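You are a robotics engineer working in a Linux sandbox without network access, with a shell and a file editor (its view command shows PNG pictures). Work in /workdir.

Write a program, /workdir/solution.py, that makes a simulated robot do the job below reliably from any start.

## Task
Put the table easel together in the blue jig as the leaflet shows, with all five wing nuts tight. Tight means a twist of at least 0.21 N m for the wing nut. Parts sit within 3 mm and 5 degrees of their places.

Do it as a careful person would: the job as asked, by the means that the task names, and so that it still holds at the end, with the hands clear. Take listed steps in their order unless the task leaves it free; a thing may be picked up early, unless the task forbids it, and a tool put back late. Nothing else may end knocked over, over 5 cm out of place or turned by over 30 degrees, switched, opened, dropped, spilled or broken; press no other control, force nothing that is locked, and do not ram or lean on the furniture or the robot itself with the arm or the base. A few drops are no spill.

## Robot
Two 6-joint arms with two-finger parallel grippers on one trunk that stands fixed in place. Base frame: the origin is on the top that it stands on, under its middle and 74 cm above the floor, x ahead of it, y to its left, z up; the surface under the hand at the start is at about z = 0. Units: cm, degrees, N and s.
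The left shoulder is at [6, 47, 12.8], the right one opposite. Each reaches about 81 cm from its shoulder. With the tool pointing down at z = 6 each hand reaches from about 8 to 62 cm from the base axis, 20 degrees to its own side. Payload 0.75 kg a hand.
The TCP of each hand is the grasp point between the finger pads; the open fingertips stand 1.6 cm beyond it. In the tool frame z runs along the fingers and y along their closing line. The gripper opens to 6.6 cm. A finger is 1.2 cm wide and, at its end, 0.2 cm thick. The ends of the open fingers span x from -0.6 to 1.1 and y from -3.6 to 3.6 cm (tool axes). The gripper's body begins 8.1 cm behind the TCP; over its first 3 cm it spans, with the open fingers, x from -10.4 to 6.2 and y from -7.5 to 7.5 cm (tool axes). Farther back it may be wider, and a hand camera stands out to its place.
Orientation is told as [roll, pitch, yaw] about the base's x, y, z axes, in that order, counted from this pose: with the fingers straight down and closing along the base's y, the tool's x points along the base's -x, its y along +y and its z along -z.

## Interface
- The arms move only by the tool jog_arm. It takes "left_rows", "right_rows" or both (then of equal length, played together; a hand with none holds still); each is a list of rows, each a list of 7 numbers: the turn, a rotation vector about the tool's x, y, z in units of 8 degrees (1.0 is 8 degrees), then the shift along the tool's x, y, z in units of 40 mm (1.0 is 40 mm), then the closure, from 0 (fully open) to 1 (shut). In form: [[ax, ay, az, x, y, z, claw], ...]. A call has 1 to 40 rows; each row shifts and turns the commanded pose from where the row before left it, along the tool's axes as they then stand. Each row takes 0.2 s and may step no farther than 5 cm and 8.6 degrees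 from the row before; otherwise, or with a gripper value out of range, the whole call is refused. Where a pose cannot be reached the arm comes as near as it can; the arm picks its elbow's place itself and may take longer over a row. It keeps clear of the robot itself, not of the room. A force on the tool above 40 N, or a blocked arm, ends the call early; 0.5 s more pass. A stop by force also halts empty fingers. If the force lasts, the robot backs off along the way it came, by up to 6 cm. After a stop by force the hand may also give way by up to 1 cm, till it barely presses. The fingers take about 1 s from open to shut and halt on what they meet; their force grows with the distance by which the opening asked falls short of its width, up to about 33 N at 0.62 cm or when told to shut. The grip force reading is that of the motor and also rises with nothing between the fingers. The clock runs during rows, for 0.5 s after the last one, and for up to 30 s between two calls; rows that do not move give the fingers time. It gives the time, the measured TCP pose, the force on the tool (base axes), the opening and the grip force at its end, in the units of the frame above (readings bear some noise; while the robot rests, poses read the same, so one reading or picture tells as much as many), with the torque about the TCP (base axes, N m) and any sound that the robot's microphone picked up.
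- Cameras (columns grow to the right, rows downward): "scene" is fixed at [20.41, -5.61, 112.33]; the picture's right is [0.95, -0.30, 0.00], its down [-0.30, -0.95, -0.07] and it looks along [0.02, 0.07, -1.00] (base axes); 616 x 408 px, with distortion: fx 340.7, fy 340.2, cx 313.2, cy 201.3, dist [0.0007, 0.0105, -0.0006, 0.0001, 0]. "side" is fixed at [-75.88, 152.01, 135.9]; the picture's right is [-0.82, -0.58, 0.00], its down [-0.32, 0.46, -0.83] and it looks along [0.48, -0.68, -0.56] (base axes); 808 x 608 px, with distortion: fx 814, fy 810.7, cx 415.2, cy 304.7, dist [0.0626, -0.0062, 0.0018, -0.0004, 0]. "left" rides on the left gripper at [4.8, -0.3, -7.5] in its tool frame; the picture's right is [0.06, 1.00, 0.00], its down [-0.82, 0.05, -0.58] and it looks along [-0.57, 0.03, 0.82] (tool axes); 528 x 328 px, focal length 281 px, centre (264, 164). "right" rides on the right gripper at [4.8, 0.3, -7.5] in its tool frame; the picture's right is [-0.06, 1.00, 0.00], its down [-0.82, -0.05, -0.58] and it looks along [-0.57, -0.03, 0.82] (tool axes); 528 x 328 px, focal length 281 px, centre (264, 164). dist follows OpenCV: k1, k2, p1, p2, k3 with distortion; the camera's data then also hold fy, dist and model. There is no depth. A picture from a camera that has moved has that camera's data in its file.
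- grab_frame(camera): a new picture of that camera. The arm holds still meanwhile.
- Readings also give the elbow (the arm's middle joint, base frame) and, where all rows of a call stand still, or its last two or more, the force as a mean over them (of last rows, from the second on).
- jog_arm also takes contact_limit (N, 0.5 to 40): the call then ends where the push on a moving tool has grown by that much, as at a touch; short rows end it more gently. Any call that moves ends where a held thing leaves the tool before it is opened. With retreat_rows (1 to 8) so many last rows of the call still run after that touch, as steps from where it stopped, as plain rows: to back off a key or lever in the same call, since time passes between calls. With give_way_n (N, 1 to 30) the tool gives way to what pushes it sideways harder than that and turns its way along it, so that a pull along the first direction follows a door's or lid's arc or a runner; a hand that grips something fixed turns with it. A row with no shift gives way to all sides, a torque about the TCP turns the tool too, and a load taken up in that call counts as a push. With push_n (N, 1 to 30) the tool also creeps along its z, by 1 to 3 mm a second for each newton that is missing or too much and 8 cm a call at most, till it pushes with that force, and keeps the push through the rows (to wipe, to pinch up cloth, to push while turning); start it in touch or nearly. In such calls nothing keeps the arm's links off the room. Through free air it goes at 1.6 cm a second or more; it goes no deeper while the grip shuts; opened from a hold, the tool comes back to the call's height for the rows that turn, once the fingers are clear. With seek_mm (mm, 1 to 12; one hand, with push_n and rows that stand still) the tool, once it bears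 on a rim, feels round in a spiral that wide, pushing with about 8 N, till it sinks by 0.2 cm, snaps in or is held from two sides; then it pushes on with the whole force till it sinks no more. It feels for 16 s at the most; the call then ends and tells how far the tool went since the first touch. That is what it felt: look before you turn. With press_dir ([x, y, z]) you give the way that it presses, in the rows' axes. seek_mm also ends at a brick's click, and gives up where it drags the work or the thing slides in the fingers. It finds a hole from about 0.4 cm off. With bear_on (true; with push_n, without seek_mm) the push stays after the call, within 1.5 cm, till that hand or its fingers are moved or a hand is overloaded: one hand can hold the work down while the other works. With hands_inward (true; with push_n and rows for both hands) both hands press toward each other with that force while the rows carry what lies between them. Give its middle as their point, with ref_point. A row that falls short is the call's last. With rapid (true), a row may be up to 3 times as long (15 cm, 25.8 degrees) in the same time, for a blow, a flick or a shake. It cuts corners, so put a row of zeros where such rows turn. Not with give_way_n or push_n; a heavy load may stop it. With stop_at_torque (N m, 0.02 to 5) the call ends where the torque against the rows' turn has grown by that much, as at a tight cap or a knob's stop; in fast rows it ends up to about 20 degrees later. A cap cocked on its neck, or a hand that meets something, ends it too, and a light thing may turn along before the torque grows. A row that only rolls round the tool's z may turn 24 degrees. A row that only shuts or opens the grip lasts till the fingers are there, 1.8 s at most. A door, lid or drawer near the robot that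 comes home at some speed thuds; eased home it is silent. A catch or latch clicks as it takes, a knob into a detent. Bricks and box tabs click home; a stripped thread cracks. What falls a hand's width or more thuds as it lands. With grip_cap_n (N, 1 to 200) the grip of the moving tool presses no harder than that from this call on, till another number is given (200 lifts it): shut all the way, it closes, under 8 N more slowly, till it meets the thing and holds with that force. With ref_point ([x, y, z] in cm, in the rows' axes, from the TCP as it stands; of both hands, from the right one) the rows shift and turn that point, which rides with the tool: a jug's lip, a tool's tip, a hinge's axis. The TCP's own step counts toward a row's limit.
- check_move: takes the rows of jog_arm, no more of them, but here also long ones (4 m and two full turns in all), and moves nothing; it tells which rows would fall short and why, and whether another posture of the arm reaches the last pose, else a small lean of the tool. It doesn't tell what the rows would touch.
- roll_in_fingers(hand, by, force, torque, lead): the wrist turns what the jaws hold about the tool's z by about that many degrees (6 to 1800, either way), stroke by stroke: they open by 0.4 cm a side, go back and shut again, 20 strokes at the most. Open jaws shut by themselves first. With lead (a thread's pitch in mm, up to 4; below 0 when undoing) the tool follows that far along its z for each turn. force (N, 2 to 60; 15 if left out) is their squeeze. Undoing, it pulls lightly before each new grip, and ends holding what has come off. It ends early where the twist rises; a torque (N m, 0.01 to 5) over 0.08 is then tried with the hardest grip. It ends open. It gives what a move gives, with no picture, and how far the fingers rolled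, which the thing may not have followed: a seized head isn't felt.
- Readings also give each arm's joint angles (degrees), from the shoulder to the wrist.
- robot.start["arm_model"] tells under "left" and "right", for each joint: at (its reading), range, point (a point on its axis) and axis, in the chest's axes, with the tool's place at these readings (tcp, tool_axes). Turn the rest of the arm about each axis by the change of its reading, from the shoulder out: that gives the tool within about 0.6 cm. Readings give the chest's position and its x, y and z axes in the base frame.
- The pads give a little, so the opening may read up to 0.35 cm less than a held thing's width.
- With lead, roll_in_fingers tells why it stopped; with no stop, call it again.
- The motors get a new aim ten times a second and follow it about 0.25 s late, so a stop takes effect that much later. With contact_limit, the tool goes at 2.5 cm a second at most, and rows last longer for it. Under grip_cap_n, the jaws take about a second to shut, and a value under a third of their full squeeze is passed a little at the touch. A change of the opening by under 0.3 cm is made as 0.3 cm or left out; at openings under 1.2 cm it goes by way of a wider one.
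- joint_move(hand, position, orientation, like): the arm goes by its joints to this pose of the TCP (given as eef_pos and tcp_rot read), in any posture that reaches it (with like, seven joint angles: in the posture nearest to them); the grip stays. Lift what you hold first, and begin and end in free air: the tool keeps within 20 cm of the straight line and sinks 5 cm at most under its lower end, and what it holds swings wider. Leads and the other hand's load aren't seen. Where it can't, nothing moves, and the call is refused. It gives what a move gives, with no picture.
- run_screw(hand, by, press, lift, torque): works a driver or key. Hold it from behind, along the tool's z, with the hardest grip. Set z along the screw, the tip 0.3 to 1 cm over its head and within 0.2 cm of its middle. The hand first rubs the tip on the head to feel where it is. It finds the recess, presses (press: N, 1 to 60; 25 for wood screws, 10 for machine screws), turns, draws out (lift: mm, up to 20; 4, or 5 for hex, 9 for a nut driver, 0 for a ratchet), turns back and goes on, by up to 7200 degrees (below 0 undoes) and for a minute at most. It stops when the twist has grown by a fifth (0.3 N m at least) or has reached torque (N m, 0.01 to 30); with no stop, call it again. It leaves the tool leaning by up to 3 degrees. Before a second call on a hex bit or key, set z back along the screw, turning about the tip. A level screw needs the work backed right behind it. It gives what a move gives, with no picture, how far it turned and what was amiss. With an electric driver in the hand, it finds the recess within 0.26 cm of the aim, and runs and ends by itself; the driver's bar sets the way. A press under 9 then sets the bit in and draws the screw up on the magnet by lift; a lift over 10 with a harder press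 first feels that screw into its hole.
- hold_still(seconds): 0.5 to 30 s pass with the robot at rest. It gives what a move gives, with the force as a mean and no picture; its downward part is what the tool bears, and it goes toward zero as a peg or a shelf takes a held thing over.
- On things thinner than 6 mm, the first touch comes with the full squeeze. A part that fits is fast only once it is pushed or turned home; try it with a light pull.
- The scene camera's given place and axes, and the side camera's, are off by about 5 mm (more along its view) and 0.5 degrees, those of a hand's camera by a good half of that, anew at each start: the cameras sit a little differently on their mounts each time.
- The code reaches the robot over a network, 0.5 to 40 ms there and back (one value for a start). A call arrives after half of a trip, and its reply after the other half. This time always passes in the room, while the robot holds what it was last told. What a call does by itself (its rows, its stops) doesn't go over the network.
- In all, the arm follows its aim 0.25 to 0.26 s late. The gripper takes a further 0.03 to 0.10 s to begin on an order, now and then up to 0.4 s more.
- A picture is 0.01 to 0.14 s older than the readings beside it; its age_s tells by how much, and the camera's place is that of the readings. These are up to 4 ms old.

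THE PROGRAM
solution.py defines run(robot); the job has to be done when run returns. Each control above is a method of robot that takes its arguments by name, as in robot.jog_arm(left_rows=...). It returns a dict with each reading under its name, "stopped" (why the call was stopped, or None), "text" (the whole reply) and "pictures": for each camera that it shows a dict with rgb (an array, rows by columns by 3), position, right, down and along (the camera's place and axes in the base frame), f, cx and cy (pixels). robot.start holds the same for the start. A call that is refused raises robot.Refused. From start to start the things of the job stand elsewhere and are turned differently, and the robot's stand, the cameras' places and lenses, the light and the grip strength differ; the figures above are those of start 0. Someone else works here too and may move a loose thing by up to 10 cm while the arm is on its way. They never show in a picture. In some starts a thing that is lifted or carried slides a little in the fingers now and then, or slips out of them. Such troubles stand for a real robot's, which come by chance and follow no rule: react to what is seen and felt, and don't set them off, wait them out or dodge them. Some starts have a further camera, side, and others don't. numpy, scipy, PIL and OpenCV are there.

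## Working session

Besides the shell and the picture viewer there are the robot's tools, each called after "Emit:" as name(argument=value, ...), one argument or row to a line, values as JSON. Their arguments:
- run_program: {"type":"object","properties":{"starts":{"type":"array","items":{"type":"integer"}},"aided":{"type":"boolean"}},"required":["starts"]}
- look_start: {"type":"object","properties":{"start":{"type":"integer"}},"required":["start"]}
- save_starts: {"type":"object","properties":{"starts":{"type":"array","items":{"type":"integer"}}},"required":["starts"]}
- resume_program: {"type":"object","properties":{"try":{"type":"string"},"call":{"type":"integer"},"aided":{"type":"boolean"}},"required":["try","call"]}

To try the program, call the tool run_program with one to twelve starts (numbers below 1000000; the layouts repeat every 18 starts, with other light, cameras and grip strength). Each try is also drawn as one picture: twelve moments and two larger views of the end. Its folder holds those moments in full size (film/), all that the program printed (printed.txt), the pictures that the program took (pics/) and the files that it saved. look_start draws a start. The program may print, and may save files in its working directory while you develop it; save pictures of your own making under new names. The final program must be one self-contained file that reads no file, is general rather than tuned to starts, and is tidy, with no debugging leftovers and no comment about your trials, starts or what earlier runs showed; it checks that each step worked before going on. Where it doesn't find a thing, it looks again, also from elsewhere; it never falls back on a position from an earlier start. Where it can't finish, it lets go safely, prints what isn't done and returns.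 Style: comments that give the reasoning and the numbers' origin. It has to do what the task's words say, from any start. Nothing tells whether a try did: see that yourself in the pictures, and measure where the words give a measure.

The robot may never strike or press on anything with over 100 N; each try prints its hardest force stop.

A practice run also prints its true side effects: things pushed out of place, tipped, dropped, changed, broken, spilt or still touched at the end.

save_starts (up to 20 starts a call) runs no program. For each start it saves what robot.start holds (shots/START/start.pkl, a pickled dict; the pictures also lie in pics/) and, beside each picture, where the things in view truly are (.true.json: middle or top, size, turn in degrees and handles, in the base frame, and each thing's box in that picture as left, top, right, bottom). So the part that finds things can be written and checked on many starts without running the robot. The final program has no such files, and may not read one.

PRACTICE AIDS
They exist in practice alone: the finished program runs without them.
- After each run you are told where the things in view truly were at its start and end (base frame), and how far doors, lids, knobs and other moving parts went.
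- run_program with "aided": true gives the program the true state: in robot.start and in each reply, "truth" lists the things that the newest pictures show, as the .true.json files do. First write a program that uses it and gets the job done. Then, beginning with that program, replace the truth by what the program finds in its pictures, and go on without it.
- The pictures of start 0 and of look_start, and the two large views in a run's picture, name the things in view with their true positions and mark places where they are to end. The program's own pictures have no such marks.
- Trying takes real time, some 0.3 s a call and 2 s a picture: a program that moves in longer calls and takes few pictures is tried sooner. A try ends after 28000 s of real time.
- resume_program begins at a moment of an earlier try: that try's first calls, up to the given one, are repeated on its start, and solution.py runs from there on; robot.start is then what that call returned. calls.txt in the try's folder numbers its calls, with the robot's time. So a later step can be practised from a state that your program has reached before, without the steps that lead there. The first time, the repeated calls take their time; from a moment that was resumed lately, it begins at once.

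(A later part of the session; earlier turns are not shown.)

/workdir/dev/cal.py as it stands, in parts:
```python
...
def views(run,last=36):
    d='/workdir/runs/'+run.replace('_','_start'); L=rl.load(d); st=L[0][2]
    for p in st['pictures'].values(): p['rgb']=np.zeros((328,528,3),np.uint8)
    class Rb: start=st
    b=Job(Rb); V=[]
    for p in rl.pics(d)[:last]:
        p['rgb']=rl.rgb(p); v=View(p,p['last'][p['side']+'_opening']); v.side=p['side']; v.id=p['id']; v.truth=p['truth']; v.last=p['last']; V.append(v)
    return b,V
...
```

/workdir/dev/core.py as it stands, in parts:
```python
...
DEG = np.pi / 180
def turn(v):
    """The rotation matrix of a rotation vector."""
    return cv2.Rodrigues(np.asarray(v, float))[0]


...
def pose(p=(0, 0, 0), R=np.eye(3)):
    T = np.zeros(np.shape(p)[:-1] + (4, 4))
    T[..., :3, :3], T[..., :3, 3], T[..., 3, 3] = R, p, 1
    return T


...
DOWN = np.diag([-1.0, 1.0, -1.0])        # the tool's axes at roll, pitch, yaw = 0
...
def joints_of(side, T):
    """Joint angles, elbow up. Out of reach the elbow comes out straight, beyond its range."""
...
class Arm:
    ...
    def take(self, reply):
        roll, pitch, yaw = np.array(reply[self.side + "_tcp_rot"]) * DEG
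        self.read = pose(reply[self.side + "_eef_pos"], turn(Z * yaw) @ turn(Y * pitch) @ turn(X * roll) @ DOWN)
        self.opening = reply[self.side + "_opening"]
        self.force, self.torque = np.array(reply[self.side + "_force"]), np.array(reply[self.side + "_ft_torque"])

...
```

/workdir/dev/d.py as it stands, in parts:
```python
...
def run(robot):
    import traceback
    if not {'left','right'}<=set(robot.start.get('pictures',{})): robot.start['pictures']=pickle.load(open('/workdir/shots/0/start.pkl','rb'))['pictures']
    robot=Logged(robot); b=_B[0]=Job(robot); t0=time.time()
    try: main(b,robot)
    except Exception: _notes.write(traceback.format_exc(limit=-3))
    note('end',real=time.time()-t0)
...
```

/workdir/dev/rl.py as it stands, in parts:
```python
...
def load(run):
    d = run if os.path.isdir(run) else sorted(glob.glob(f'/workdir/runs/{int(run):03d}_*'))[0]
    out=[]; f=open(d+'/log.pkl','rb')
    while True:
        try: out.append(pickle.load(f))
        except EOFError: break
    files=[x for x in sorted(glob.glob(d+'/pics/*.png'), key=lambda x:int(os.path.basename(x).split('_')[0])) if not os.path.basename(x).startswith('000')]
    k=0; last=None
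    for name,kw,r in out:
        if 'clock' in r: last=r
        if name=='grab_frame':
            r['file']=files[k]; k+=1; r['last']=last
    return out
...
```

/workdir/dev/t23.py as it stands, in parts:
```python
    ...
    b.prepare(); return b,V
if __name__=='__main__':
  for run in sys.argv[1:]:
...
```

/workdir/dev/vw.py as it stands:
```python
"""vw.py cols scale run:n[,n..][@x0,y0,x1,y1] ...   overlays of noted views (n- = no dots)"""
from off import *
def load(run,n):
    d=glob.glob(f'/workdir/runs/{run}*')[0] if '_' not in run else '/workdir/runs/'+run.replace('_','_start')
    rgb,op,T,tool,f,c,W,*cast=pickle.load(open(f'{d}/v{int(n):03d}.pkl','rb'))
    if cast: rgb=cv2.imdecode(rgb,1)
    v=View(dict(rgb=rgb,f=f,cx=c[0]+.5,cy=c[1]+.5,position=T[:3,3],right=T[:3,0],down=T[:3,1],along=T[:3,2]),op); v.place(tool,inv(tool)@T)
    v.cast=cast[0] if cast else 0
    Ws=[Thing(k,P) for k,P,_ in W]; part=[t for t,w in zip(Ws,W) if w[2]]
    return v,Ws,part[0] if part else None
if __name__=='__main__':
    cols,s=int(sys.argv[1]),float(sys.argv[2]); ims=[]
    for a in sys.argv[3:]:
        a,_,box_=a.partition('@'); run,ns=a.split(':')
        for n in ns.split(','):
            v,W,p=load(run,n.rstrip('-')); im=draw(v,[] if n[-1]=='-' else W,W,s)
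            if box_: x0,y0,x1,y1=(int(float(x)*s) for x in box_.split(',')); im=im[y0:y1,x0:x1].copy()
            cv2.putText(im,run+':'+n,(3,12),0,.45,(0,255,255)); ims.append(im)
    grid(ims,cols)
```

Emit:
run_program(
  starts=[0,7,11,14],
  aided=true,
)

```text
start 0: the program ran to its end; ended at 8779 s after 3972 calls; force stops 1, the hardest at 49 N; side effects: none; picture: runs/027_start0/film.png
truly, at the start (base frame, cm): picture ledge middle [27.0, -21.9, 3.7], turned -154.0 degrees; head rail middle [33.0, -31.3, 3.0], turned 0.0 degrees; easel leg middle [32.0, 42.7, 1.7], turned -88.0 degrees; easel leg middle [32.3, 37.1, 1.7], turned -88.0 degrees; easel mast middle [32.6, 31.5, 1.7], turned -88.0 degrees; hinged prop middle [44.9, 27.3, 1.5], turned -68.0 degrees; thick washer middle [42.0, -40.1, 2.1], turned -90.0 degrees; wing nut middle [17.5, -38.3, 0.5], turned -100.0 degrees; wing nut middle [26.6, -46.2, 0.9], turned -134.0 degrees; wing nut middle [40.6, -26.4, 1.6], turned 7.0 degrees; wing nut middle [32.8, -46.0, 1.0], turned 153.0 degrees; wing nut middle [46.3, -34.8, 1.6], turned 20.0 degrees; easel jig middle [30.5, -1.6, 2.4], turned -90.0 degrees; rail board middle [33.0, -34.1, 1.0], turned -90.0 degrees; prop leg middle [33.6, 22.8, 1.6], turned to 0.0 degrees (shut 0.0, open 30.0); easel leaflet middle [61.5, -10.7, 13.3], turned -91.0 degrees
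truly, at the end (base frame, cm): picture ledge middle [21.2, -5.2, 4.3], turned -81.0 degrees; head rail middle [38.9, -2.3, 5.7], turned -81.0 degrees; easel leg middle [27.1, 3.7, 5.6], turned -91.0 degrees; easel leg middle [29.6, -11.8, 5.5], turned -71.0 degrees; easel mast middle [32.9, -3.4, 5.6], turned -81.0 degrees; hinged prop middle [38.1, -2.9, 6.5], turned -60.0 degrees; wing nut middle [17.2, -38.3, 0.5], turned -91.0 degrees; wing nut middle [26.3, -46.3, 0.9], turned -129.0 degrees; wing nut middle [22.6, -14.3, 7.0], turned -21.0 degrees; wing nut middle [38.9, -2.3, 7.6], turned 86.0 degrees; wing nut middle [39.9, -8.3, 7.0], turned 154.0 degrees; leg board middle [32.4, 34.3, 0.6], turned -88.0 degrees; rail board middle [32.4, -34.2, 1.0], turned -90.0 degrees; prop leg middle [27.5, -8.9, 6.6], turned to -0.0 degrees (shut 0.0, open 30.0); blue team shirt middle [60.4, 37.0, 3.1], its own corners (two of the hem, then the upper outer ends) [[63.6, 38.2, 0.9], [61.0, 38.8, 0.1], [54.6, 45.7, 0.1], [63.1, 27.1, 0.2]], the middle of its top edge [56.0, 35.4, 0.2], 21% lying open; easel jig middle [30.1, -3.8, 2.4], turned -81.0 degrees
truly, parts that move: prop leg turns from 0 (shut) to 30 (open) degrees: 0 at the start, 0 to 0.1 on the way, -0 at the end
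the head rail: the right arm was stopped: stopped in row 6 (right hand): the held thing left the tool; the commanded pose is now the measured one
the head rail: the head rail is no longer where it was
the mast: the left arm was stopped: stopped in row 6 (left hand): the held thing left the tool; the commanded pose is now the measured one
the middle nut: the nut does not get tight
the middle nut: no nut is to be seen
the middle nut: the nut is no longer where it was
the middle nut: the nut is no longer where it was
the middle nut: no hand can take the nut as it lies
the middle nut: no nut is to be seen
the middle nut: no hand can take the nut as it lies
the ledge's left nut: the right arm was stopped: out of reach
the ledge's left nut: the right arm refused a move: row 1 steps farther than a row can; nothing moved
the ledge's left nut: the right arm was stopped: out of reach
the ledge's left nut: the right arm refused a move: row 1 steps farther than a row can; nothing moved
the ledge's left nut: no hand can take the nut as it lies
the ledge's left nut: no hand can take the nut as it lies
the ledge's left nut: no hand can take the nut as it lies
the head rail's left nut: no nut is to be seen
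the head rail's left nut: the nut is no longer where it was
the head rail's left nut: the right arm was stopped: stopped in row 7 (right hand): the arm was blocked; the commanded pose is now the measured one
the head rail's left nut: no nut is to be seen
the head rail's left nut: the nut is no longer where it was
the head rail's left nut: no nut is to be seen
the head rail's left nut: the nut is no longer where it was

start 7: the program ran to its end; ended at 662 s after 511 calls; force stops 0; side effects: none; picture: runs/027_start7/film.png
truly, at the start (base frame, cm): picture ledge middle [38.6, -21.8, 1.5], turned 180.0 degrees; head rail middle [32.4, -35.5, 3.0], turned -175.0 degrees; easel leg middle [35.7, 36.2, 1.7], turned -88.0 degrees; easel leg middle [35.9, 30.6, 1.7], turned -88.0 degrees; easel mast middle [36.2, 25.0, 1.7], turned -88.0 degrees; hinged prop middle [47.5, 21.2, 1.5], turned -70.0 degrees; thick washer middle [48.1, -45.0, 2.1], turned -92.0 degrees; wing nut middle [20.2, -32.5, 0.5], turned -93.0 degrees; wing nut middle [29.0, -44.2, 1.6], turned -154.0 degrees; wing nut middle [30.2, -48.9, 1.6], turned 157.0 degrees; wing nut middle [43.7, -47.9, 1.6], turned 165.0 degrees; wing nut middle [39.1, -47.1, 1.6], turned 117.0 degrees; rail board middle [39.3, -38.7, 1.0], turned -92.0 degrees; leg board middle [36.1, 27.8, 0.6], turned -88.0 degrees; blue team shirt middle [65.4, 32.0, 3.1], its own corners (two of the hem, then the upper outer ends) [[68.6, 33.2, 0.9], [66.0, 33.8, 0.1], [59.6, 40.7, 0.1], [68.1, 22.1, 0.2]], the middle of its top edge [61.0, 30.4, 0.2], 21% lying open; prop leg middle [36.0, 17.1, 1.6], turned to 0.0 degrees (shut 0.0, open 30.0)
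truly, at the end (base frame, cm): picture ledge middle [26.6, -6.9, 4.7], turned 90.0 degrees; head rail middle [32.4, -35.5, 3.0], turned -175.0 degrees; easel leg middle [35.7, 36.2, 1.7], turned -88.0 degrees; easel leg middle [35.9, 30.6, 1.7], turned -88.0 degrees; easel mast middle [36.2, 25.0, 1.7], turned -88.0 degrees; hinged prop middle [47.5, 21.2, 1.5], turned -70.0 degrees; thick washer middle [48.1, -45.0, 2.1], turned -92.0 degrees; wing nut middle [20.2, -32.5, 0.5], turned -93.0 degrees; wing nut middle [29.0, -44.2, 1.6], turned -154.0 degrees; wing nut middle [30.2, -48.9, 1.6], turned 157.0 degrees; wing nut middle [43.7, -47.9, 1.6], turned 165.0 degrees; wing nut middle [39.1, -47.1, 1.6], turned 117.0 degrees; rail board middle [39.3, -38.7, 1.0], turned -92.0 degrees; leg board middle [36.1, 27.8, 0.6], turned -88.0 degrees; prop leg middle [36.0, 17.1, 1.6], turned to 0.0 degrees (shut 0.0, open 30.0); easel jig middle [35.5, -6.6, 2.4], turned -90.0 degrees
truly, parts that move: prop leg turns from 0 (shut) to 30 (open) degrees: 0 at the start, 0 to 0 on the way, 0 at the end
the ledge: the right arm was stopped: stopped in row 3 (right hand): the held thing left the tool; the commanded pose is now the measured one
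the ledge: the ledge is not in its seat
the ledge: the ledge is not in its seat
the ledge: the ledge is not in its seat
the ledge: the ledge is not in its seat
the ledge: the ledge is not in its seat
the ledge: the ledge is not in its seat

start 11: the program ran to its end; ended at 7440 s after 3306 calls; force stops 0; side effects: none; picture: runs/027_start11/film.png
truly, at the start (base frame, cm): picture ledge middle [33.1, -23.4, 3.8], turned 1.0 degrees; head rail middle [36.3, -27.0, 3.0], turned 1.0 degrees; easel leg middle [31.9, 37.0, 1.7], turned -90.0 degrees; easel leg middle [31.9, 31.4, 1.7], turned -90.0 degrees; easel mast middle [32.1, 25.8, 1.7], turned -90.0 degrees; hinged prop middle [42.0, 20.2, 1.5], turned -90.0 degrees; thick washer middle [42.3, -37.2, 2.1], turned -89.0 degrees; wing nut middle [17.5, -35.7, 0.9], turned 86.0 degrees; wing nut middle [26.5, -37.6, 1.6], turned 159.0 degrees; wing nut middle [33.2, -37.1, 1.6], turned 129.0 degrees; wing nut middle [36.3, -41.9, 1.6], turned 68.0 degrees; wing nut middle [40.2, -31.5, 1.6], turned 85.0 degrees; easel jig middle [30.5, -1.6, 2.4], turned -90.0 degrees; prop leg middle [29.8, 20.2, 1.6], turned to 0.0 degrees (shut 0.0, open 30.0); easel leaflet middle [60.5, -6.1, 13.3], turned -91.0 degrees; rail board middle [33.2, -31.4, 1.0], turned -89.0 degrees
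truly, at the end (base frame, cm): picture ledge middle [19.2, -1.4, 2.6], turned 99.0 degrees; head rail middle [37.5, -11.0, 3.5], turned -14.0 degrees; easel leg middle [32.0, -20.4, 2.6], turned 2.0 degrees; easel leg middle [42.8, -23.4, 2.6], turned -2.0 degrees; easel mast middle [37.7, -17.2, 2.9], turned 2.0 degrees; hinged prop middle [37.4, -12.2, 4.3], turned -4.0 degrees; thick washer middle [37.5, -11.1, 4.4], turned -8.0 degrees; wing nut middle [17.5, -35.7, 0.9], turned 86.0 degrees; wing nut middle [26.5, -37.6, 1.6], turned 159.0 degrees; wing nut middle [43.3, -12.6, 4.9], turned 20.0 degrees; wing nut middle [36.3, -42.0, 1.6], turned 68.0 degrees; wing nut middle [40.1, -1.7, 2.5], turned 95.0 degrees; rail board middle [33.3, -31.3, 1.0], turned -89.0 degrees; prop leg middle [36.4, -24.2, 3.2], turned to -0.0 degrees (shut 0.0, open 30.0); leg board middle [32.0, 28.6, 0.6], turned -90.0 degrees; blue team shirt middle [60.4, 37.0, 3.1], its own corners (two of the hem, then the upper outer ends) [[63.6, 38.2, 0.9], [61.0, 38.8, 0.1], [54.6, 45.7, 0.1], [63.1, 27.1, 0.2]], the middle of its top edge [56.0, 35.4, 0.2], 21% lying open
truly, parts that move: prop leg turns from 0 (shut) to 30 (open) degrees: 0 at the start, 0 to 0 on the way, -0 at the end
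the head rail: the head rail is no longer where it was
the ledge's right nut: the nut has rolled away
the ledge's right nut: the nut is no longer where it was
the ledge's right nut: the nut is no longer where it was
the ledge's right nut: the nut is no longer where it was
the ledge's right nut: the nut is no longer where it was
the ledge's right nut: the nut is no longer where it was
the ledge's right nut: the nut is no longer where it was
the head rail's right nut: the nut does not get tight
the head rail's right nut: the nut is no longer where it was
the head rail's right nut: no hand can take the nut as it lies
the head rail's right nut: the nut is no longer where it was
the head rail's right nut: the nut is no longer where it was
the head rail's right nut: no nut is to be seen
the head rail's right nut: the nut is no longer where it was
the middle nut: the nut is no longer where it was
the middle nut: no nut is to be seen
the middle nut: no hand can take the nut as it lies
the middle nut: no hand can take the nut as it lies
the middle nut: no hand can take the nut as it lies
the middle nut: the nut is no longer where it was
the middle nut: the nut is no longer where it was
the ledge's left nut: the nut is no longer where it was
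the ledge's left nut: no nut is to be seen
the ledge's left nut: no nut is to be seen
the ledge's left nut: the nut is no longer where it was
the ledge's left nut: the nut is no longer where it was
the ledge's left nut: the nut is no longer where it was
the ledge's left nut: the right arm was stopped: stopped in row 7 (right hand): the arm was blocked (upper arm on something outside); the commanded pose is now the measured one
the head rail's left nut: the nut is no longer where it was
the head rail's left nut: the nut is no longer where it was
the head rail's left nut: the nut is no longer where it was
the head rail's left nut: the nut is no longer where it was
the head rail's left nut: the nut is no longer where it was
the head rail's left nut: the nut is no longer where it was
the head rail's left nut: the nut is no longer where it was

start 14: the program ran to its end; ended at 5576 s after 2823 calls; force stops 7, the hardest at 50 N; side effects: easel jig was pushed out of place; picture: runs/027_start14/film.png
truly, at the start (base frame, cm): picture ledge middle [28.0, -31.1, 3.8], turned 0.0 degrees; head rail middle [28.0, -36.3, 3.0], turned 0.0 degrees; easel leg middle [25.1, 37.4, 1.7], turned -88.0 degrees; easel leg middle [25.4, 31.8, 1.7], turned -88.0 degrees; easel mast middle [25.7, 26.3, 1.7], turned -88.0 degrees; hinged prop middle [35.8, 21.1, 1.5], turned -88.0 degrees; thick washer middle [37.0, -45.1, 2.1], turned -90.0 degrees; wing nut middle [10.1, -31.9, 0.5], turned -41.0 degrees; wing nut middle [18.5, -46.9, 1.6], turned 44.0 degrees; wing nut middle [39.3, -49.7, 1.6], turned -69.0 degrees; wing nut middle [24.1, -48.3, 1.6], turned -128.0 degrees; wing nut middle [17.4, -25.8, 0.9], turned 5.0 degrees; rail board middle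 [28.0, -39.1, 1.0], turned -90.0 degrees; blue team shirt middle [55.4, 32.1, 3.1], its own corners (two of the hem, then the upper outer ends) [[58.6, 33.2, 0.9], [56.0, 33.9, 0.1], [49.6, 40.7, 0.1], [58.1, 22.1, 0.2]], the middle of its top edge [51.0, 30.4, 0.2], 21% lying open; leg board middle [25.5, 29.0, 0.6], turned -88.0 degrees; prop leg middle [23.7, 20.6, 1.6], turned to 0.0 degrees (shut 0.0, open 30.0)
truly, at the end (base frame, cm): picture ledge middle [15.1, -22.6, 4.8], turned 67.0 degrees; head rail middle [31.6, -29.7, 6.3], turned 67.0 degrees; easel leg middle [24.9, -18.2, 5.7], turned -124.0 degrees; easel leg middle [18.7, -32.7, 6.5], turned -103.0 degrees; easel mast middle [25.9, -27.3, 6.1], turned -113.0 degrees; hinged prop middle [30.9, -28.9, 7.2], turned -134.0 degrees; thick washer middle [31.6, -29.6, 7.4], turned -138.0 degrees; wing nut middle [9.5, -33.7, 0.5], turned -33.0 degrees; wing nut middle [31.6, -29.6, 8.8], turned 47.0 degrees; wing nut middle [29.3, -35.2, 7.9], turned -69.0 degrees; wing nut middle [11.5, -31.0, 7.9], turned -61.0 degrees; wing nut middle [13.7, -35.0, 0.9], turned -5.0 degrees; prop leg middle [22.1, -20.6, 6.4], turned to 0.1 degrees (shut 0.0, open 30.0); leg board middle [25.5, 29.0, 0.6], turned -88.0 degrees; easel jig middle [24.3, -23.9, 2.4], turned -114.0 degrees; rail board middle [23.3, -51.1, 1.0], turned -111.0 degrees
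truly, parts that move: prop leg turns from 0 (shut) to 30 (open) degrees: 0 at the start, 0 to 0.1 on the way, 0.1 at the end
the head rail: the head rail does not go into its seat
the ledge's right nut: the fingers did not close on the nut
the ledge's right nut: the right arm was stopped: out of reach
the ledge's right nut: the right arm was stopped: out of reach
the ledge's right nut: the nut has rolled away
the middle nut: the nut does not sit in the fingers as it should
While putting it back: the right arm was stopped: stopped in row 19 (right hand): the force on the tool passed its limit at 46 N (the readings are from after the stop); the commanded pose is now the measured one
the middle nut: the fingers did not close on the nut
the middle nut: no hand can take the nut as it lies
the middle nut: no nut is to be seen
the middle nut: no nut is to be seen
the middle nut: no nut is to be seen
the middle nut: the nut is no longer where it was
the ledge's left nut: the nut is no longer where it was
the ledge's left nut: the right arm was stopped: out of reach
the ledge's left nut: the right arm was stopped: stopped in row 2 (right hand): the force on the tool passed its limit at 40 N (the readings are from after the stop); the commanded pose is now the measured one
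the ledge's left nut: the right arm was stopped: out of reach
the ledge's left nut: the right arm was stopped: out of reach
the ledge's left nut: the right arm was stopped: stopped in row 19 (right hand): the force on the tool passed its limit at 46 N (the readings are from after the stop); the commanded pose is now the measured one
the ledge's left nut: the right arm was stopped: out of reach
the head rail's left nut: the right arm was stopped: stopped in row 26 (right hand): the force on the tool passed its limit at 50 N (the readings are from after the stop); the commanded pose is now the measured one
the head rail's left nut: the right arm was stopped: out of reach
the head rail's left nut: no hand can take the nut as it lies
the head rail's left nut: the nut is no longer where it was
the head rail's left nut: the nut is no longer where it was
the head rail's left nut: the right arm was stopped: out of reach
the head rail's left nut: the right arm was stopped: stopped in row 19 (right hand): the force on the tool passed its limit at 44 N (the readings are from after the stop); the commanded pose is now the measured one
```

```bash
cd /workdir && wc -l runs/027_*/notes.txt && grep -n "CHECKPOINT\|end " runs/027_start0/notes.txt | tr '\n' ' '; echo; sed -n '14,200p' runs/027_start0/notes.txt | grep -v "oblong\|still?\|lumps" | sed 's/ second=#[0-9]*//; s/marks=/m/' | cut -c1-170 | head -78
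```

```text
  1462 runs/027_start0/notes.txt
  1228 runs/027_start11/notes.txt
   826 runs/027_start14/notes.txt
    86 runs/027_start7/notes.txt
  3602 total
18:[68|115s] CHECKPOINT 0  26:[121|174s] CHECKPOINT 1  47:[220|304s] CHECKPOINT 2  59:[320|422s] CHECKPOINT 3  67:[379|489s] CHECKPOINT 4  83:[472|601s] CHECKPOINT 5  91:[527|662s] CHECKPOINT 6  102:[581|726s] CHECKPOINT 7  123:[706|947s] CHECKPOINT 8  146:[827|1169s] CHECKPOINT 9  1462:[3970|8780s] end real=12385.83 
[64|108s] is prop #15 p=36.04,23.50,1.60 tilt=0.99 all=pro0.88 pro0.77 pro0.47 pro0.47
[68|115s] is mast #18 p=33.07,31.40,1.65 tilt=0.11 all=mas0.93 mas0.44
[68|115s] CHECKPOINT 0 
[68|115s] plan ledge arm=right cost=0.00 at=1.33,0.00,3.57 lean=9.27 then=0.00 rest=0.00 to=22.21,-1.68,4.25 w=2.00 open=3.80
[71|120s] hover ledge 0.87/108 #19 m0.61 moved=0.10,-0.10,0.01
[87|135s] gripped ledge short=0.01 opening=1.92 miss=-0.00,0.05,0.04,-0.12,0.13,0.33 pressed=0.02 F=3.60
[90|141s] held ledge 0.78/77 #20 m0.37 G=-0.16,0.01,0.05,0.02,-0.10,0.01
[98|148s] held ledge 0.84/73 #21 m0.44 G=-0.02,0.00,0.01,0.00,-0.13,-0.01
[115|164s] lowered ledge short=-0.13 miss=0.02,-0.17,0.13,-0.29,0.38,0.02 force=2.50,7.80,13.40 pressed=0.28
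[121|174s] placed ledge 0.93/120 #23 off=0.24 gap=0.03,0.11,-0.12,0.40,0.09,0.12 tr=[21.5,-1.6,4.3]y-90.0t0
[121|174s] CHECKPOINT 1 
[121|174s] plan head rail arm=right cost=0.01 at=1.33,0.00,1.92 lean=0.16 then=0.00 rest=0.00 to=40.21,-1.67,5.65 w=2.20 open=4.00
[123|180s] hover head rail 0.89/119 #24 m0.83 moved=-0.02,-0.08,0.03
[140|196s] gripped head rail short=0.02 opening=2.09 miss=-0.04,-0.07,0.06,-0.17,0.26,0.00 pressed=0.06 F=8.20
[141|198s] TROUBLE step=the head rail why=the right arm was stopped: stopped in row 6 (right hand): the held thing left the tool; the commanded pose is 
[154|216s] is head rail #27 p=32.88,-31.47,2.89 tilt=0.12 all=hea0.75 hea0.21 hea0.17
[154|216s] plan head rail arm=right cost=0.02 at=-1.33,0.00,1.92 lean=0.12 then=0.00 rest=0.00 to=40.21,-1.67,5.65 w=2.20 open=4.00
[156|220s] hover head rail 0.00/123 #28 m0.00 moved=0.00,0.00,0.00
[156|220s] TROUBLE step=the head rail why=the head rail is no longer where it was
[168|243s] is head rail #31 p=30.59,-39.24,2.88 tilt=0.20 all=hea0.76 hea0.18 hea0.15
[168|243s] plan head rail arm=right cost=0.01 at=1.33,0.00,1.92 lean=0.20 then=0.00 rest=0.00 to=40.21,-1.67,5.65 w=2.20 open=4.00
[170|249s] hover head rail 0.82/120 #32 m0.70 moved=0.01,-0.09,0.02
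[187|265s] gripped head rail short=-0.02 opening=2.09 miss=0.11,0.03,0.17,-0.20,0.30,0.17 pressed=0.00 F=3.00
[190|272s] held head rail 0.51/82 #33 m0.48 G=-0.02,0.02,-0.06,0.07,0.31,-0.05
[199|279s] held head rail 0.52/73 #34 m0.43 G=0.01,0.01,0.00,0.03,0.23,0.23
[214|293s] lowered head rail short=0.10 miss=-0.08,-0.04,-0.10,-0.53,0.26,0.12 force=3.80,5.50,10.50 pressed=0.39
[220|304s] placed head rail 0.84/164 #36 off=0.10 gap=0.01,0.04,0.07,0.14,-0.01,0.03 tr=[39.5,-1.6,5.7]y-90.0t0
[220|304s] CHECKPOINT 2 
[220|304s] shift leg arm=left cost=1.01 at=-10.51,0.00,1.92 lean=0.06 then=0.00 rest=0.00 to=31.21,-1.67,2.15 w=2.00 open=3.80
[223|311s] hover leg 1.00/108 #37 m1.00 moved=-0.13,-0.03,0.03
[241|327s] gripped leg short=0.00 opening=1.87 miss=-0.08,0.01,0.03,0.07,0.35,-0.03 pressed=0.02 F=9.10
[256|347s] laid leg short=0.11 pressed=0.39 opening=1.87 F=9.50
[258|351s] plan leg arm=right cost=0.04 at=-15.45,0.00,1.92 lean=0.00 then=0.00 rest=0.00 to=29.54,-9.57,5.55 w=2.00 open=3.80
[261|360s] hover leg 0.96/154 #38 m0.81 moved=-0.04,-0.08,0.09
[277|375s] gripped leg short=0.03 opening=1.87 miss=0.08,0.08,0.16,-0.13,0.33,0.03 pressed=0.05 F=5.20
[280|381s] held leg 0.88/59 #39 m0.50 G=-0.05,0.05,0.04,0.03,0.43,-0.16
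[292|391s] held leg 0.86/57 #40 m0.40 G=0.11,-0.01,0.01,-0.00,0.12,0.06
[314|412s] lowered leg short=0.04 miss=-0.04,-0.04,-0.04,-0.30,-0.00,-0.07 force=0.00,1.60,16.50 pressed=0.50
[320|422s] placed leg 0.93/214 #42 off=0.14 gap=0.10,0.09,-0.02,0.88,0.34,0.04 tr=[28.9,-9.4,5.6]y-80.0t0
[320|422s] CHECKPOINT 3 
[320|422s] plan leg arm=left cost=0.00 at=-15.45,0.00,1.92 lean=0.14 then=0.00 rest=0.00 to=29.53,6.22,5.55 w=2.00 open=3.80
[323|428s] hover leg 0.97/150 #43 m0.85 moved=-0.12,-0.10,0.01
[339|443s] gripped leg short=-0.01 opening=1.87 miss=0.05,-0.02,0.16,0.10,-0.08,0.02 pressed=0.00 F=2.60
[342|449s] held leg 0.90/68 #44 m0.50 G=-0.10,0.02,0.03,0.02,-0.05,-0.09
[355|460s] held leg 0.86/59 #45 m0.40 G=0.07,0.00,-0.00,0.00,-0.08,-0.01
[373|477s] lowered leg short=0.10 miss=-0.01,0.01,-0.10,0.37,0.35,-0.01 force=1.70,-3.80,13.50 pressed=0.40
[379|489s] placed leg 0.91/151 #47 off=0.12 gap=0.07,-0.03,0.02,-0.05,0.18,-0.06 tr=[28.9,6.3,5.6]y-100.0t0
[379|489s] CHECKPOINT 4 
[379|489s] plan mast arm=left cost=0.00 at=-15.17,0.00,1.92 lean=0.11 then=0.00 rest=0.00 to=34.01,-1.67,5.55 w=2.20 open=4.00
[381|493s] hover mast 0.98/178 #48 m0.89 moved=-0.09,-0.08,-0.01
[398|508s] gripped mast short=-0.04 opening=2.09 miss=0.01,0.06,0.11,0.21,0.12,-0.10 pressed=0.00 F=3.60
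[399|511s] TROUBLE step=the mast why=the left arm was stopped: stopped in row 6 (left hand): the held thing left the tool; the commanded pose is no
[412|534s] is mast #51 p=32.55,31.69,1.65 tilt=0.08 all=mas0.90 mas0.46
[412|534s] plan mast arm=left cost=0.06 at=-15.35,0.00,2.04 lean=9.98 then=10.00 rest=0.00 to=34.01,-1.67,5.55 w=2.20 open=4.00
[414|538s] hover mast 1.00/161 #52 m1.00 moved=-0.25,-0.07,-0.01
[431|554s] gripped mast short=-0.02 opening=2.09 miss=0.01,-0.06,0.04,0.31,0.46,-0.10 pressed=0.00 F=7.40
[434|560s] held mast 0.73/142 #53 m0.69 G=-0.24,-0.05,0.08,-0.00,-0.07,0.18
[443|568s] held mast 0.75/136 #54 m0.60 G=-0.01,0.01,0.02,-0.03,-0.04,-0.03
[466|589s] lowered mast short=0.01 miss=-0.06,0.09,-0.01,0.48,0.46,-0.03 force=1.20,-4.30,14.90 pressed=0.49
[472|601s] placed mast 0.92/171 #56 off=0.14 gap=-0.02,-0.03,0.12,-0.14,-0.06,0.03 tr=[33.4,-1.7,5.6]y-90.0t0
[472|601s] CHECKPOINT 5 
[472|601s] plan prop arm=left cost=0.00 at=-9.67,0.00,1.92 lean=0.99 then=0.00 rest=0.00 to=29.13,-1.67,6.55 w=1.80 open=3.60
[474|605s] hover prop 0.84/105 #57 m0.65 moved=-0.05,-0.10,-0.03
[491|620s] gripped prop short=0.00 opening=1.68 miss=0.02,0.03,0.03,0.19,0.26,-0.01 pressed=0.03 F=6.60
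[494|626s] held prop 0.80/61 #58 m0.68 G=-0.09,0.01,-0.04,-0.02,-0.23,-0.07
[502|632s] held prop 0.83/69 #59 m0.73 G=0.00,-0.00,0.00,0.01,0.12,-0.01
[521|650s] lowered prop short=0.10 miss=0.04,0.08,-0.10,0.03,0.24,0.20 force=3.70,-9.10,8.30 pressed=0.29
[527|662s] placed prop 0.93/142 #61 off=0.21 gap=0.04,-0.02,0.20,-0.42,-0.74,-0.01 tr=None
[527|662s] CHECKPOINT 6 
[532|672s] washer? washer #63 scores=0.97,0.95 a=42.63,-40.15,2.01 b=42.68,-40.07,2.01
[532|672s] plan washer arm=right cost=0.16 at=0.19,0.00,1.47 lean=8.00 then=8.00 rest=0.00 to=40.21,-1.67,6.40 w=1.80 open=3.60
[534|675s] hover washer #64 score=0.84 moved=-0.01,-0.05,0.00
[551|691s] gripped washer short=-0.10 opening=1.68 miss=-0.05,0.10,0.13,-0.05,0.22,0.33 pressed=0.00 F=6.40
[554|697s] held washer 0.88/25 #65 m0.87 G=-0.03,-0.00,-0.01,-0.01,-0.06,0.00
[554|697s] jig 0.59/238 #66 moved=0.02,-0.07,0.04,0.02,0.03,0.01
[560|702s] held washer 0.96/23 #67 m0.95 G=0.01,-0.00,-0.01,-0.01,0.17,0.00
[560|702s] jig 0.57/214 #68 moved=0.01,-0.04,0.01,0.03,0.03,-0.05
[575|716s] lowered washer short=0.09 miss=0.00,0.04,-0.09,0.06,0.27,-0.27 force=7.40,10.70,11.40 pressed=0.32
```

```bash
cd /workdir; sed -n '101,175p' runs/027_start0/notes.txt | grep -v "oblong\|still?" | sed 's/ second=#[0-9]*//; s/marks=/m/; s/stopped in row/row/' | cut -c1-175
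```

```text
[581|726s] placed washer 0.65/66 #70 off=0.18 gap=0.02,0.02,0.18,0.51,-0.13,-0.00 tr=[39.5,-1.6,6.6]y-74.0t0
[581|726s] CHECKPOINT 7 
[585|735s] nut? nut #71 rating=2.63 score=0.79 rest=0.07 p=41.24,-26.42,1.60 tilt=115.06 roll=0.05 tr=[40.6,-26.4,1.6]y7.0t115
[585|735s] shift nut arm=right cost=2.42 at=0.00,1.37,1.47 lean=30.00 then=53.06 rest=32.00 to=38.00,-28.00,2.18 w=3.20 open=5.00
[587|744s] hover nut 0.61/69 #73 area=3.97 moved=0.05,0.10,0.00
[604|760s] gripped nut short=0.15 opening=3.07 miss=-0.41,-0.10,-0.14,-0.42,0.36,0.12 pressed=0.33 F=9.00
[618|779s] laid nut short=0.14 pressed=0.35 opening=3.07 F=9.40
[624|792s] nut? nut #74 rating=2.48 score=0.88 rest=0.09 p=37.95,-27.37,1.95 tilt=0.06 roll=-0.02 tr=[37.3,-27.3,2.0]y0.0t0
[624|792s] plan nut arm=right cost=0.00 at=0.10,0.00,1.67 lean=0.06 then=0.00 rest=0.00 to=22.21,-10.88,7.58 w=1.36 open=3.16
[626|799s] hover nut 0.79/63 #76 area=2.18 moved=0.06,-0.04,-0.00
[643|815s] gripped nut short=-0.01 opening=1.25 miss=-0.07,0.27,0.02,-0.12,0.12,0.26 pressed=0.32 F=15.10
[646|821s] held nut 0.53/49 #77 m0.58 G=-0.03,0.00,-0.02,-0.11,-1.38,0.58
[656|829s] held nut 0.53/47 #78 m0.59 G=0.01,0.01,-0.02,-0.06,-0.19,0.72
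[668|840s] lowered nut short=-0.02 miss=-0.00,0.04,0.02,0.07,-0.13,0.03 force=-1.40,-3.00,9.10 pressed=0.32
[669|840s] held nut 0.50/46 #79 m0.55 G=0.01,0.00,-0.02,-0.06,-0.97,0.01
[669|840s] aside aside=0.07 tr=[21.5,-10.8,7.6]y-1.0t1
[673|846s] stroke k=0 st=None p=-0.08,-0.05,-0.18 M=0.04 F=2.70 op=1.56 q5=164.97
[683|883s] stroke k=5 st=None p=0.05,-0.12,0.02 M=0.06 F=-1.20 op=1.51 q5=164.72
[693|918s] stroke k=10 st=None p=0.03,-0.00,-0.01 M=-0.05 F=0.60 op=1.63 q5=164.38
[697|932s] stroke k=12 st=row 9 (right hand): p=-0.22,-0.05,0.04 M=-0.01 F=-0.30 op=1.44 q5=126.48
[700|936s] tight k=12 M=0.41 p=-0.18,-0.08,0.03
[706|947s] placed nut 0.87/119 #81 off=0.06 gap=0.01,-0.05,-0.01,-0.08,-0.06,-2.12 tr=[21.6,-10.8,7.0]y-30.0t0
[706|947s] CHECKPOINT 8 
[710|957s] nut? nut #82 rating=2.27 score=0.82 rest=0.07 p=47.11,-34.79,1.59 tilt=125.69 roll=12.74 tr=[46.5,-34.8,1.5]y21.0t126
[710|957s] shift nut arm=right cost=0.82 at=0.27,-1.00,0.54 lean=0.00 then=0.00 rest=125.69 to=40.00,-32.00,2.00 w=3.16 open=4.96
[712|966s] hover nut 0.91/67 #84 area=3.46 moved=-0.01,0.03,0.00
[728|981s] gripped nut short=0.17 opening=1.20 miss=-0.18,-0.08,-0.17,-0.25,0.67,-0.08 pressed=0.33 F=7.50
[738|997s] laid nut short=0.69 pressed=0.36 opening=1.18 F=12.20
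[744|1011s] nut? nut #85 rating=2.03 score=0.72 rest=0.01 p=41.63,-32.29,1.95 tilt=0.03 roll=-0.01 tr=[41.0,-32.3,2.0]y-167.0t0
[744|1011s] plan nut arm=right cost=0.00 at=0.10,0.00,1.67 lean=0.03 then=0.00 rest=0.00 to=40.21,-7.67,7.58 w=1.36 open=3.16
[746|1018s] hover nut 0.73/63 #87 area=2.07 moved=0.10,-0.02,0.00
[763|1033s] gripped nut short=0.01 opening=1.25 miss=-0.25,0.48,-0.01,-0.19,0.10,0.70 pressed=0.37 F=15.80
[766|1039s] held nut 0.52/48 #88 m0.60 G=0.02,0.02,-0.02,-0.06,-1.57,-0.27
[766|1039s] jig 0.58/187 #89 moved=-0.01,-0.02,0.05,-0.04,0.02,0.05
[775|1046s] held nut 0.53/47 #90 m0.59 G=-0.01,-0.01,-0.02,-0.04,-0.52,-0.24
[788|1058s] lowered nut short=-0.05 miss=-0.11,0.01,0.05,0.03,0.40,-0.13 force=7.90,8.40,10.80 pressed=0.26
[789|1058s] held nut 0.59/49 #91 m0.65 G=0.00,-0.01,-0.03,-0.11,0.22,0.07
[789|1058s] jig 0.55/157 #92 moved=0.01,0.02,0.11,-0.01,-0.01,0.14
[789|1058s] aside aside=0.07 tr=[39.6,-7.5,7.6]y179.0t1
[793|1065s] stroke k=0 st=None p=-0.26,-0.12,-0.27 M=-0.00 F=-1.20 op=1.54 q5=164.58
[803|1103s] stroke k=5 st=None p=0.05,-0.25,-0.46 M=0.05 F=-0.20 op=1.39 q5=164.64
[813|1139s] stroke k=10 st=None p=0.07,-0.01,0.16 M=0.03 F=3.80 op=1.56 q5=164.44
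[817|1153s] stroke k=12 st=row 9 (right hand): p=0.01,-0.06,-0.01 M=-0.05 F=2.50 op=1.39 q5=109.41
[821|1157s] tight k=12 M=0.48 p=-0.04,-0.17,-0.01
[827|1169s] placed nut 0.80/123 #94 off=0.02 gap=0.01,-0.01,-0.00,-0.19,-0.08,-2.60 tr=[39.9,-7.6,7.0]y145.0t0
[827|1169s] CHECKPOINT 9 
[831|1179s] nut? nut #95 rating=2.10 score=0.70 rest=0.10 p=33.29,-46.05,0.96 tilt=68.24 roll=29.73 tr=[32.7,-46.1,0.9]y152.0t70
[831|1179s] shift nut arm=right cost=2.38 at=0.83,1.32,1.87 lean=0.00 then=0.00 rest=68.24 to=34.00,-42.00,2.03 w=2.89 open=4.69
[833|1185s] hover nut 0.86/65 #97 area=3.58 moved=0.05,-0.01,0.00
[851|1201s] gripped nut short=-0.11 opening=3.36 miss=-0.45,0.07,0.07,-0.40,1.78,0.39 pressed=0.35 F=12.70
[864|1220s] laid nut short=0.05 pressed=0.00 opening=0.86 F=5.00
[870|1231s] nut? nut #98 rating=2.59 score=0.71 rest=0.07 p=32.45,-42.53,1.61 tilt=115.02 roll=0.02 tr=[31.8,-42.6,1.6]y-46.0t115
[870|1231s] shift nut arm=right cost=3.02 at=0.00,1.39,1.38 lean=25.00 then=51.02 rest=39.00 to=34.00,-40.00,2.19 w=3.20 open=5.00
[874|1253s] hover nut 0.81/69 #100 area=3.96 moved=0.08,0.08,0.00
[891|1269s] gripped nut short=-0.02 opening=3.10 miss=-0.25,-0.13,0.02,-0.04,0.47,0.22 pressed=0.43 F=18.30
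[904|1286s] laid nut short=0.06 pressed=0.02 opening=3.07 F=5.50
[910|1298s] nut? nut #101 rating=2.54 score=0.94 rest=0.02 p=33.87,-39.19,1.96 tilt=0.04 roll=0.00 tr=[33.3,-39.2,2.0]y-8.0t0
[910|1298s] plan nut arm=right cost=0.30 at=-0.05,0.00,1.72 lean=4.00 then=4.00 rest=0.00 to=40.21,-1.67,8.18 w=1.36 open=3.16
[912|1305s] hover nut 0.72/64 #103 area=2.16 moved=0.06,-0.04,-0.00
[929|1320s] gripped nut short=-0.06 opening=1.25 miss=0.09,-0.10,0.05,-0.16,0.01,-0.41 pressed=0.36 F=14.90
[932|1327s] held nut 0.66/41 #104 m0.69 G=-0.08,0.02,-0.04,-0.08,0.48,0.62
[935|1329s] held nut 0.72/46 #105 m0.73 G=0.01,0.00,-0.01,-0.07,0.16,0.31
[946|1339s] lowered nut short=-0.01 miss=0.03,-0.02,0.01,-0.00,-0.05,-0.21 force=10.60,14.20,8.30 pressed=1.11
[947|1339s] held nut 0.66/47 #106 m0.67 G=0.00,-0.01,-0.02,-0.12,0.71,0.25
[947|1339s] JIG SLID 0.82/159 #107 by=0.47,0.02,0.00,0.00,0.00,0.38
[947|1339s] aside aside=0.11 tr=[39.9,-1.6,8.2]y61.0t0
[951|1346s] stroke k=0 st=None p=-0.03,-0.11,0.45 M=-0.00 F=-5.00 op=1.54 q5=165.05
[961|1382s] stroke k=5 st=None p=-0.04,0.04,0.13 M=0.03 F=-4.00 op=1.51 q5=164.82
[971|1416s] stroke k=10 st=None p=-0.28,0.52,0.00 M=0.08 F=1.90 op=1.49 q5=164.19
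[981|1453s] stroke k=15 st=None p=-0.04,-0.01,-0.11 M=0.04 F=1.20 op=1.49 q5=164.35
[991|1488s] stroke k=20 st=None p=0.01,0.04,0.08 M=0.06 F=3.00 op=1.49 q5=164.52
[999|1516s] TROUBLE step=the middle nut why=the nut does not get tight
[1007|1530s] lumps at=25,-4,2 25,-8,2 25,4,2 37,2,2 26,-12,2 35,9,2 24,12,0 49,2,0 34,2,2 38,9,2 33,10,2 31,11,2 26,12,2 32,2,2 37,-7,2 29,2,2 41,10,2 45,-9,2
[1011|1538s] nut? nut #108 rating=1.50 score=0.38 rest=2.84 p=31.58,1.60,2.48 tilt=0.01 roll=0.01 tr=None
[1011|1538s] lumps at=36,0,2 34,-0,2 31,-0,2 27,8,2
```

```bash
cd /workdir/dev && cat > lg.py <<'E'
"""lg.py run first last [side]: per-call readings"""
import sys,pickle,numpy as np
from core import *
np.set_printoptions(precision=2,suppress=True,linewidth=220)
def calls(run):
    f=open('/workdir/runs/'+run.replace('_','_start')+'/log.pkl','rb'); k=-1
    while True:
        try: n,kw,r=pickle.load(f)
        except EOFError: return
        k+=1; yield k,n,kw,r
def read(r,s):
    ro,p,y=np.array(r[s+'_tcp_rot'])*DEG; return pose(r[s+'_eef_pos'],turn(Z*y)@turn(Y*p)@turn(X*ro)@DOWN)
if __name__=='__main__':
    a,b=int(sys.argv[2]),int(sys.argv[3]); step=int(sys.argv[4]) if len(sys.argv)>4 else 1
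    for k,n,kw,r in calls(sys.argv[1]):
        if k>b: break
        if k<a or (k-a)%step: continue
        if n!='jog_arm': print(k,n,[(t['name'][:6],t['centre'],t['yaw']) for t in r.get('truth') or [] if t['name']=='easel jig' or t['centre'][2]>6.2]); continue
        s='left' if 'left_rows' in kw else 'right'; R=np.array(kw[s+'_rows'])
        print(k,len(R),np.array(r[s+'_eef_pos']),'F',np.array(r[s+'_force']),'M',r[s+'_ft_torque'][2],'op',r[s+'_opening'],'q5 %.0f'%(joints_of(s,read(r,s))[5]/DEG),'d',R[:,3:6].sum(0)*4,(r['stopped'] or '')[:50])
E
python lg.py 027_0 936 1000
```

```text
936 2 [39.93 -2.23  9.33] F [14.2 18.3  1.6] M 0.02 op 1.25 q5 -10 d [ 0.02 -0.25  0.18] 
937 2 [40.19 -2.32  9.03] F [13.3 18.9  1.4] M -0.01 op 1.25 q5 -10 d [-0.02 -0.15  0.03] 
938 2 [40.17 -2.31  8.84] F [15.6 21.5  2.9] M -0.01 op 1.25 q5 -10 d [0.01 0.   0.14] 
939 2 [40.17 -2.31  8.84] F [15.4 20.   1.8] M -0.01 op 1.25 q5 -10 d [0.01 0.   0.14] 
940 2 [40.17 -2.31  8.84] F [13.6 18.9  3.7] M -0.03 op 1.25 q5 -10 d [0.01 0.   0.14] 
941 2 [40.17 -2.31  8.84] F [13.5 18.4  4.1] M -0.04 op 1.25 q5 -10 d [0.01 0.   0.14] 
942 2 [40.17 -2.31  8.84] F [14.  18.3  4.3] M -0.03 op 1.25 q5 -10 d [0.01 0.   0.14] 
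943 2 [40.18 -2.31  8.84] F [13.  16.8  6. ] M -0.02 op 1.25 q5 -10 d [0.01 0.   0.14] 
944 2 [40.18 -2.31  8.83] F [11.6 15.1  6. ] M -0.03 op 1.25 q5 -10 d [0.01 0.   0.14] 
945 2 [40.18 -2.3   8.83] F [12.8 15.1  7.4] M -0.02 op 1.25 q5 -10 d [0.01 0.   0.14] 
946 2 [40.19 -2.29  8.83] F [10.6 14.2  8.3] M 0.04 op 1.25 q5 -10 d [0.01 0.   0.14] Traceback (most recent call last):
  File "/workdir/dev/lg.py", line 18, in <module>
    if n!='jog_arm': print(k,n,[(t['name'][:6],t['centre'],t['yaw']) for t in r.get('truth') or [] if t['name']=='easel jig' or t['centre'][2]>6.2]); continue
                                                           ~^^^^^^^
KeyError: 'yaw'
```

```bash
cd /workdir/dev && python vw.py 2 1.4 027_0:106,107,108,109
```

```text
(no output)
```

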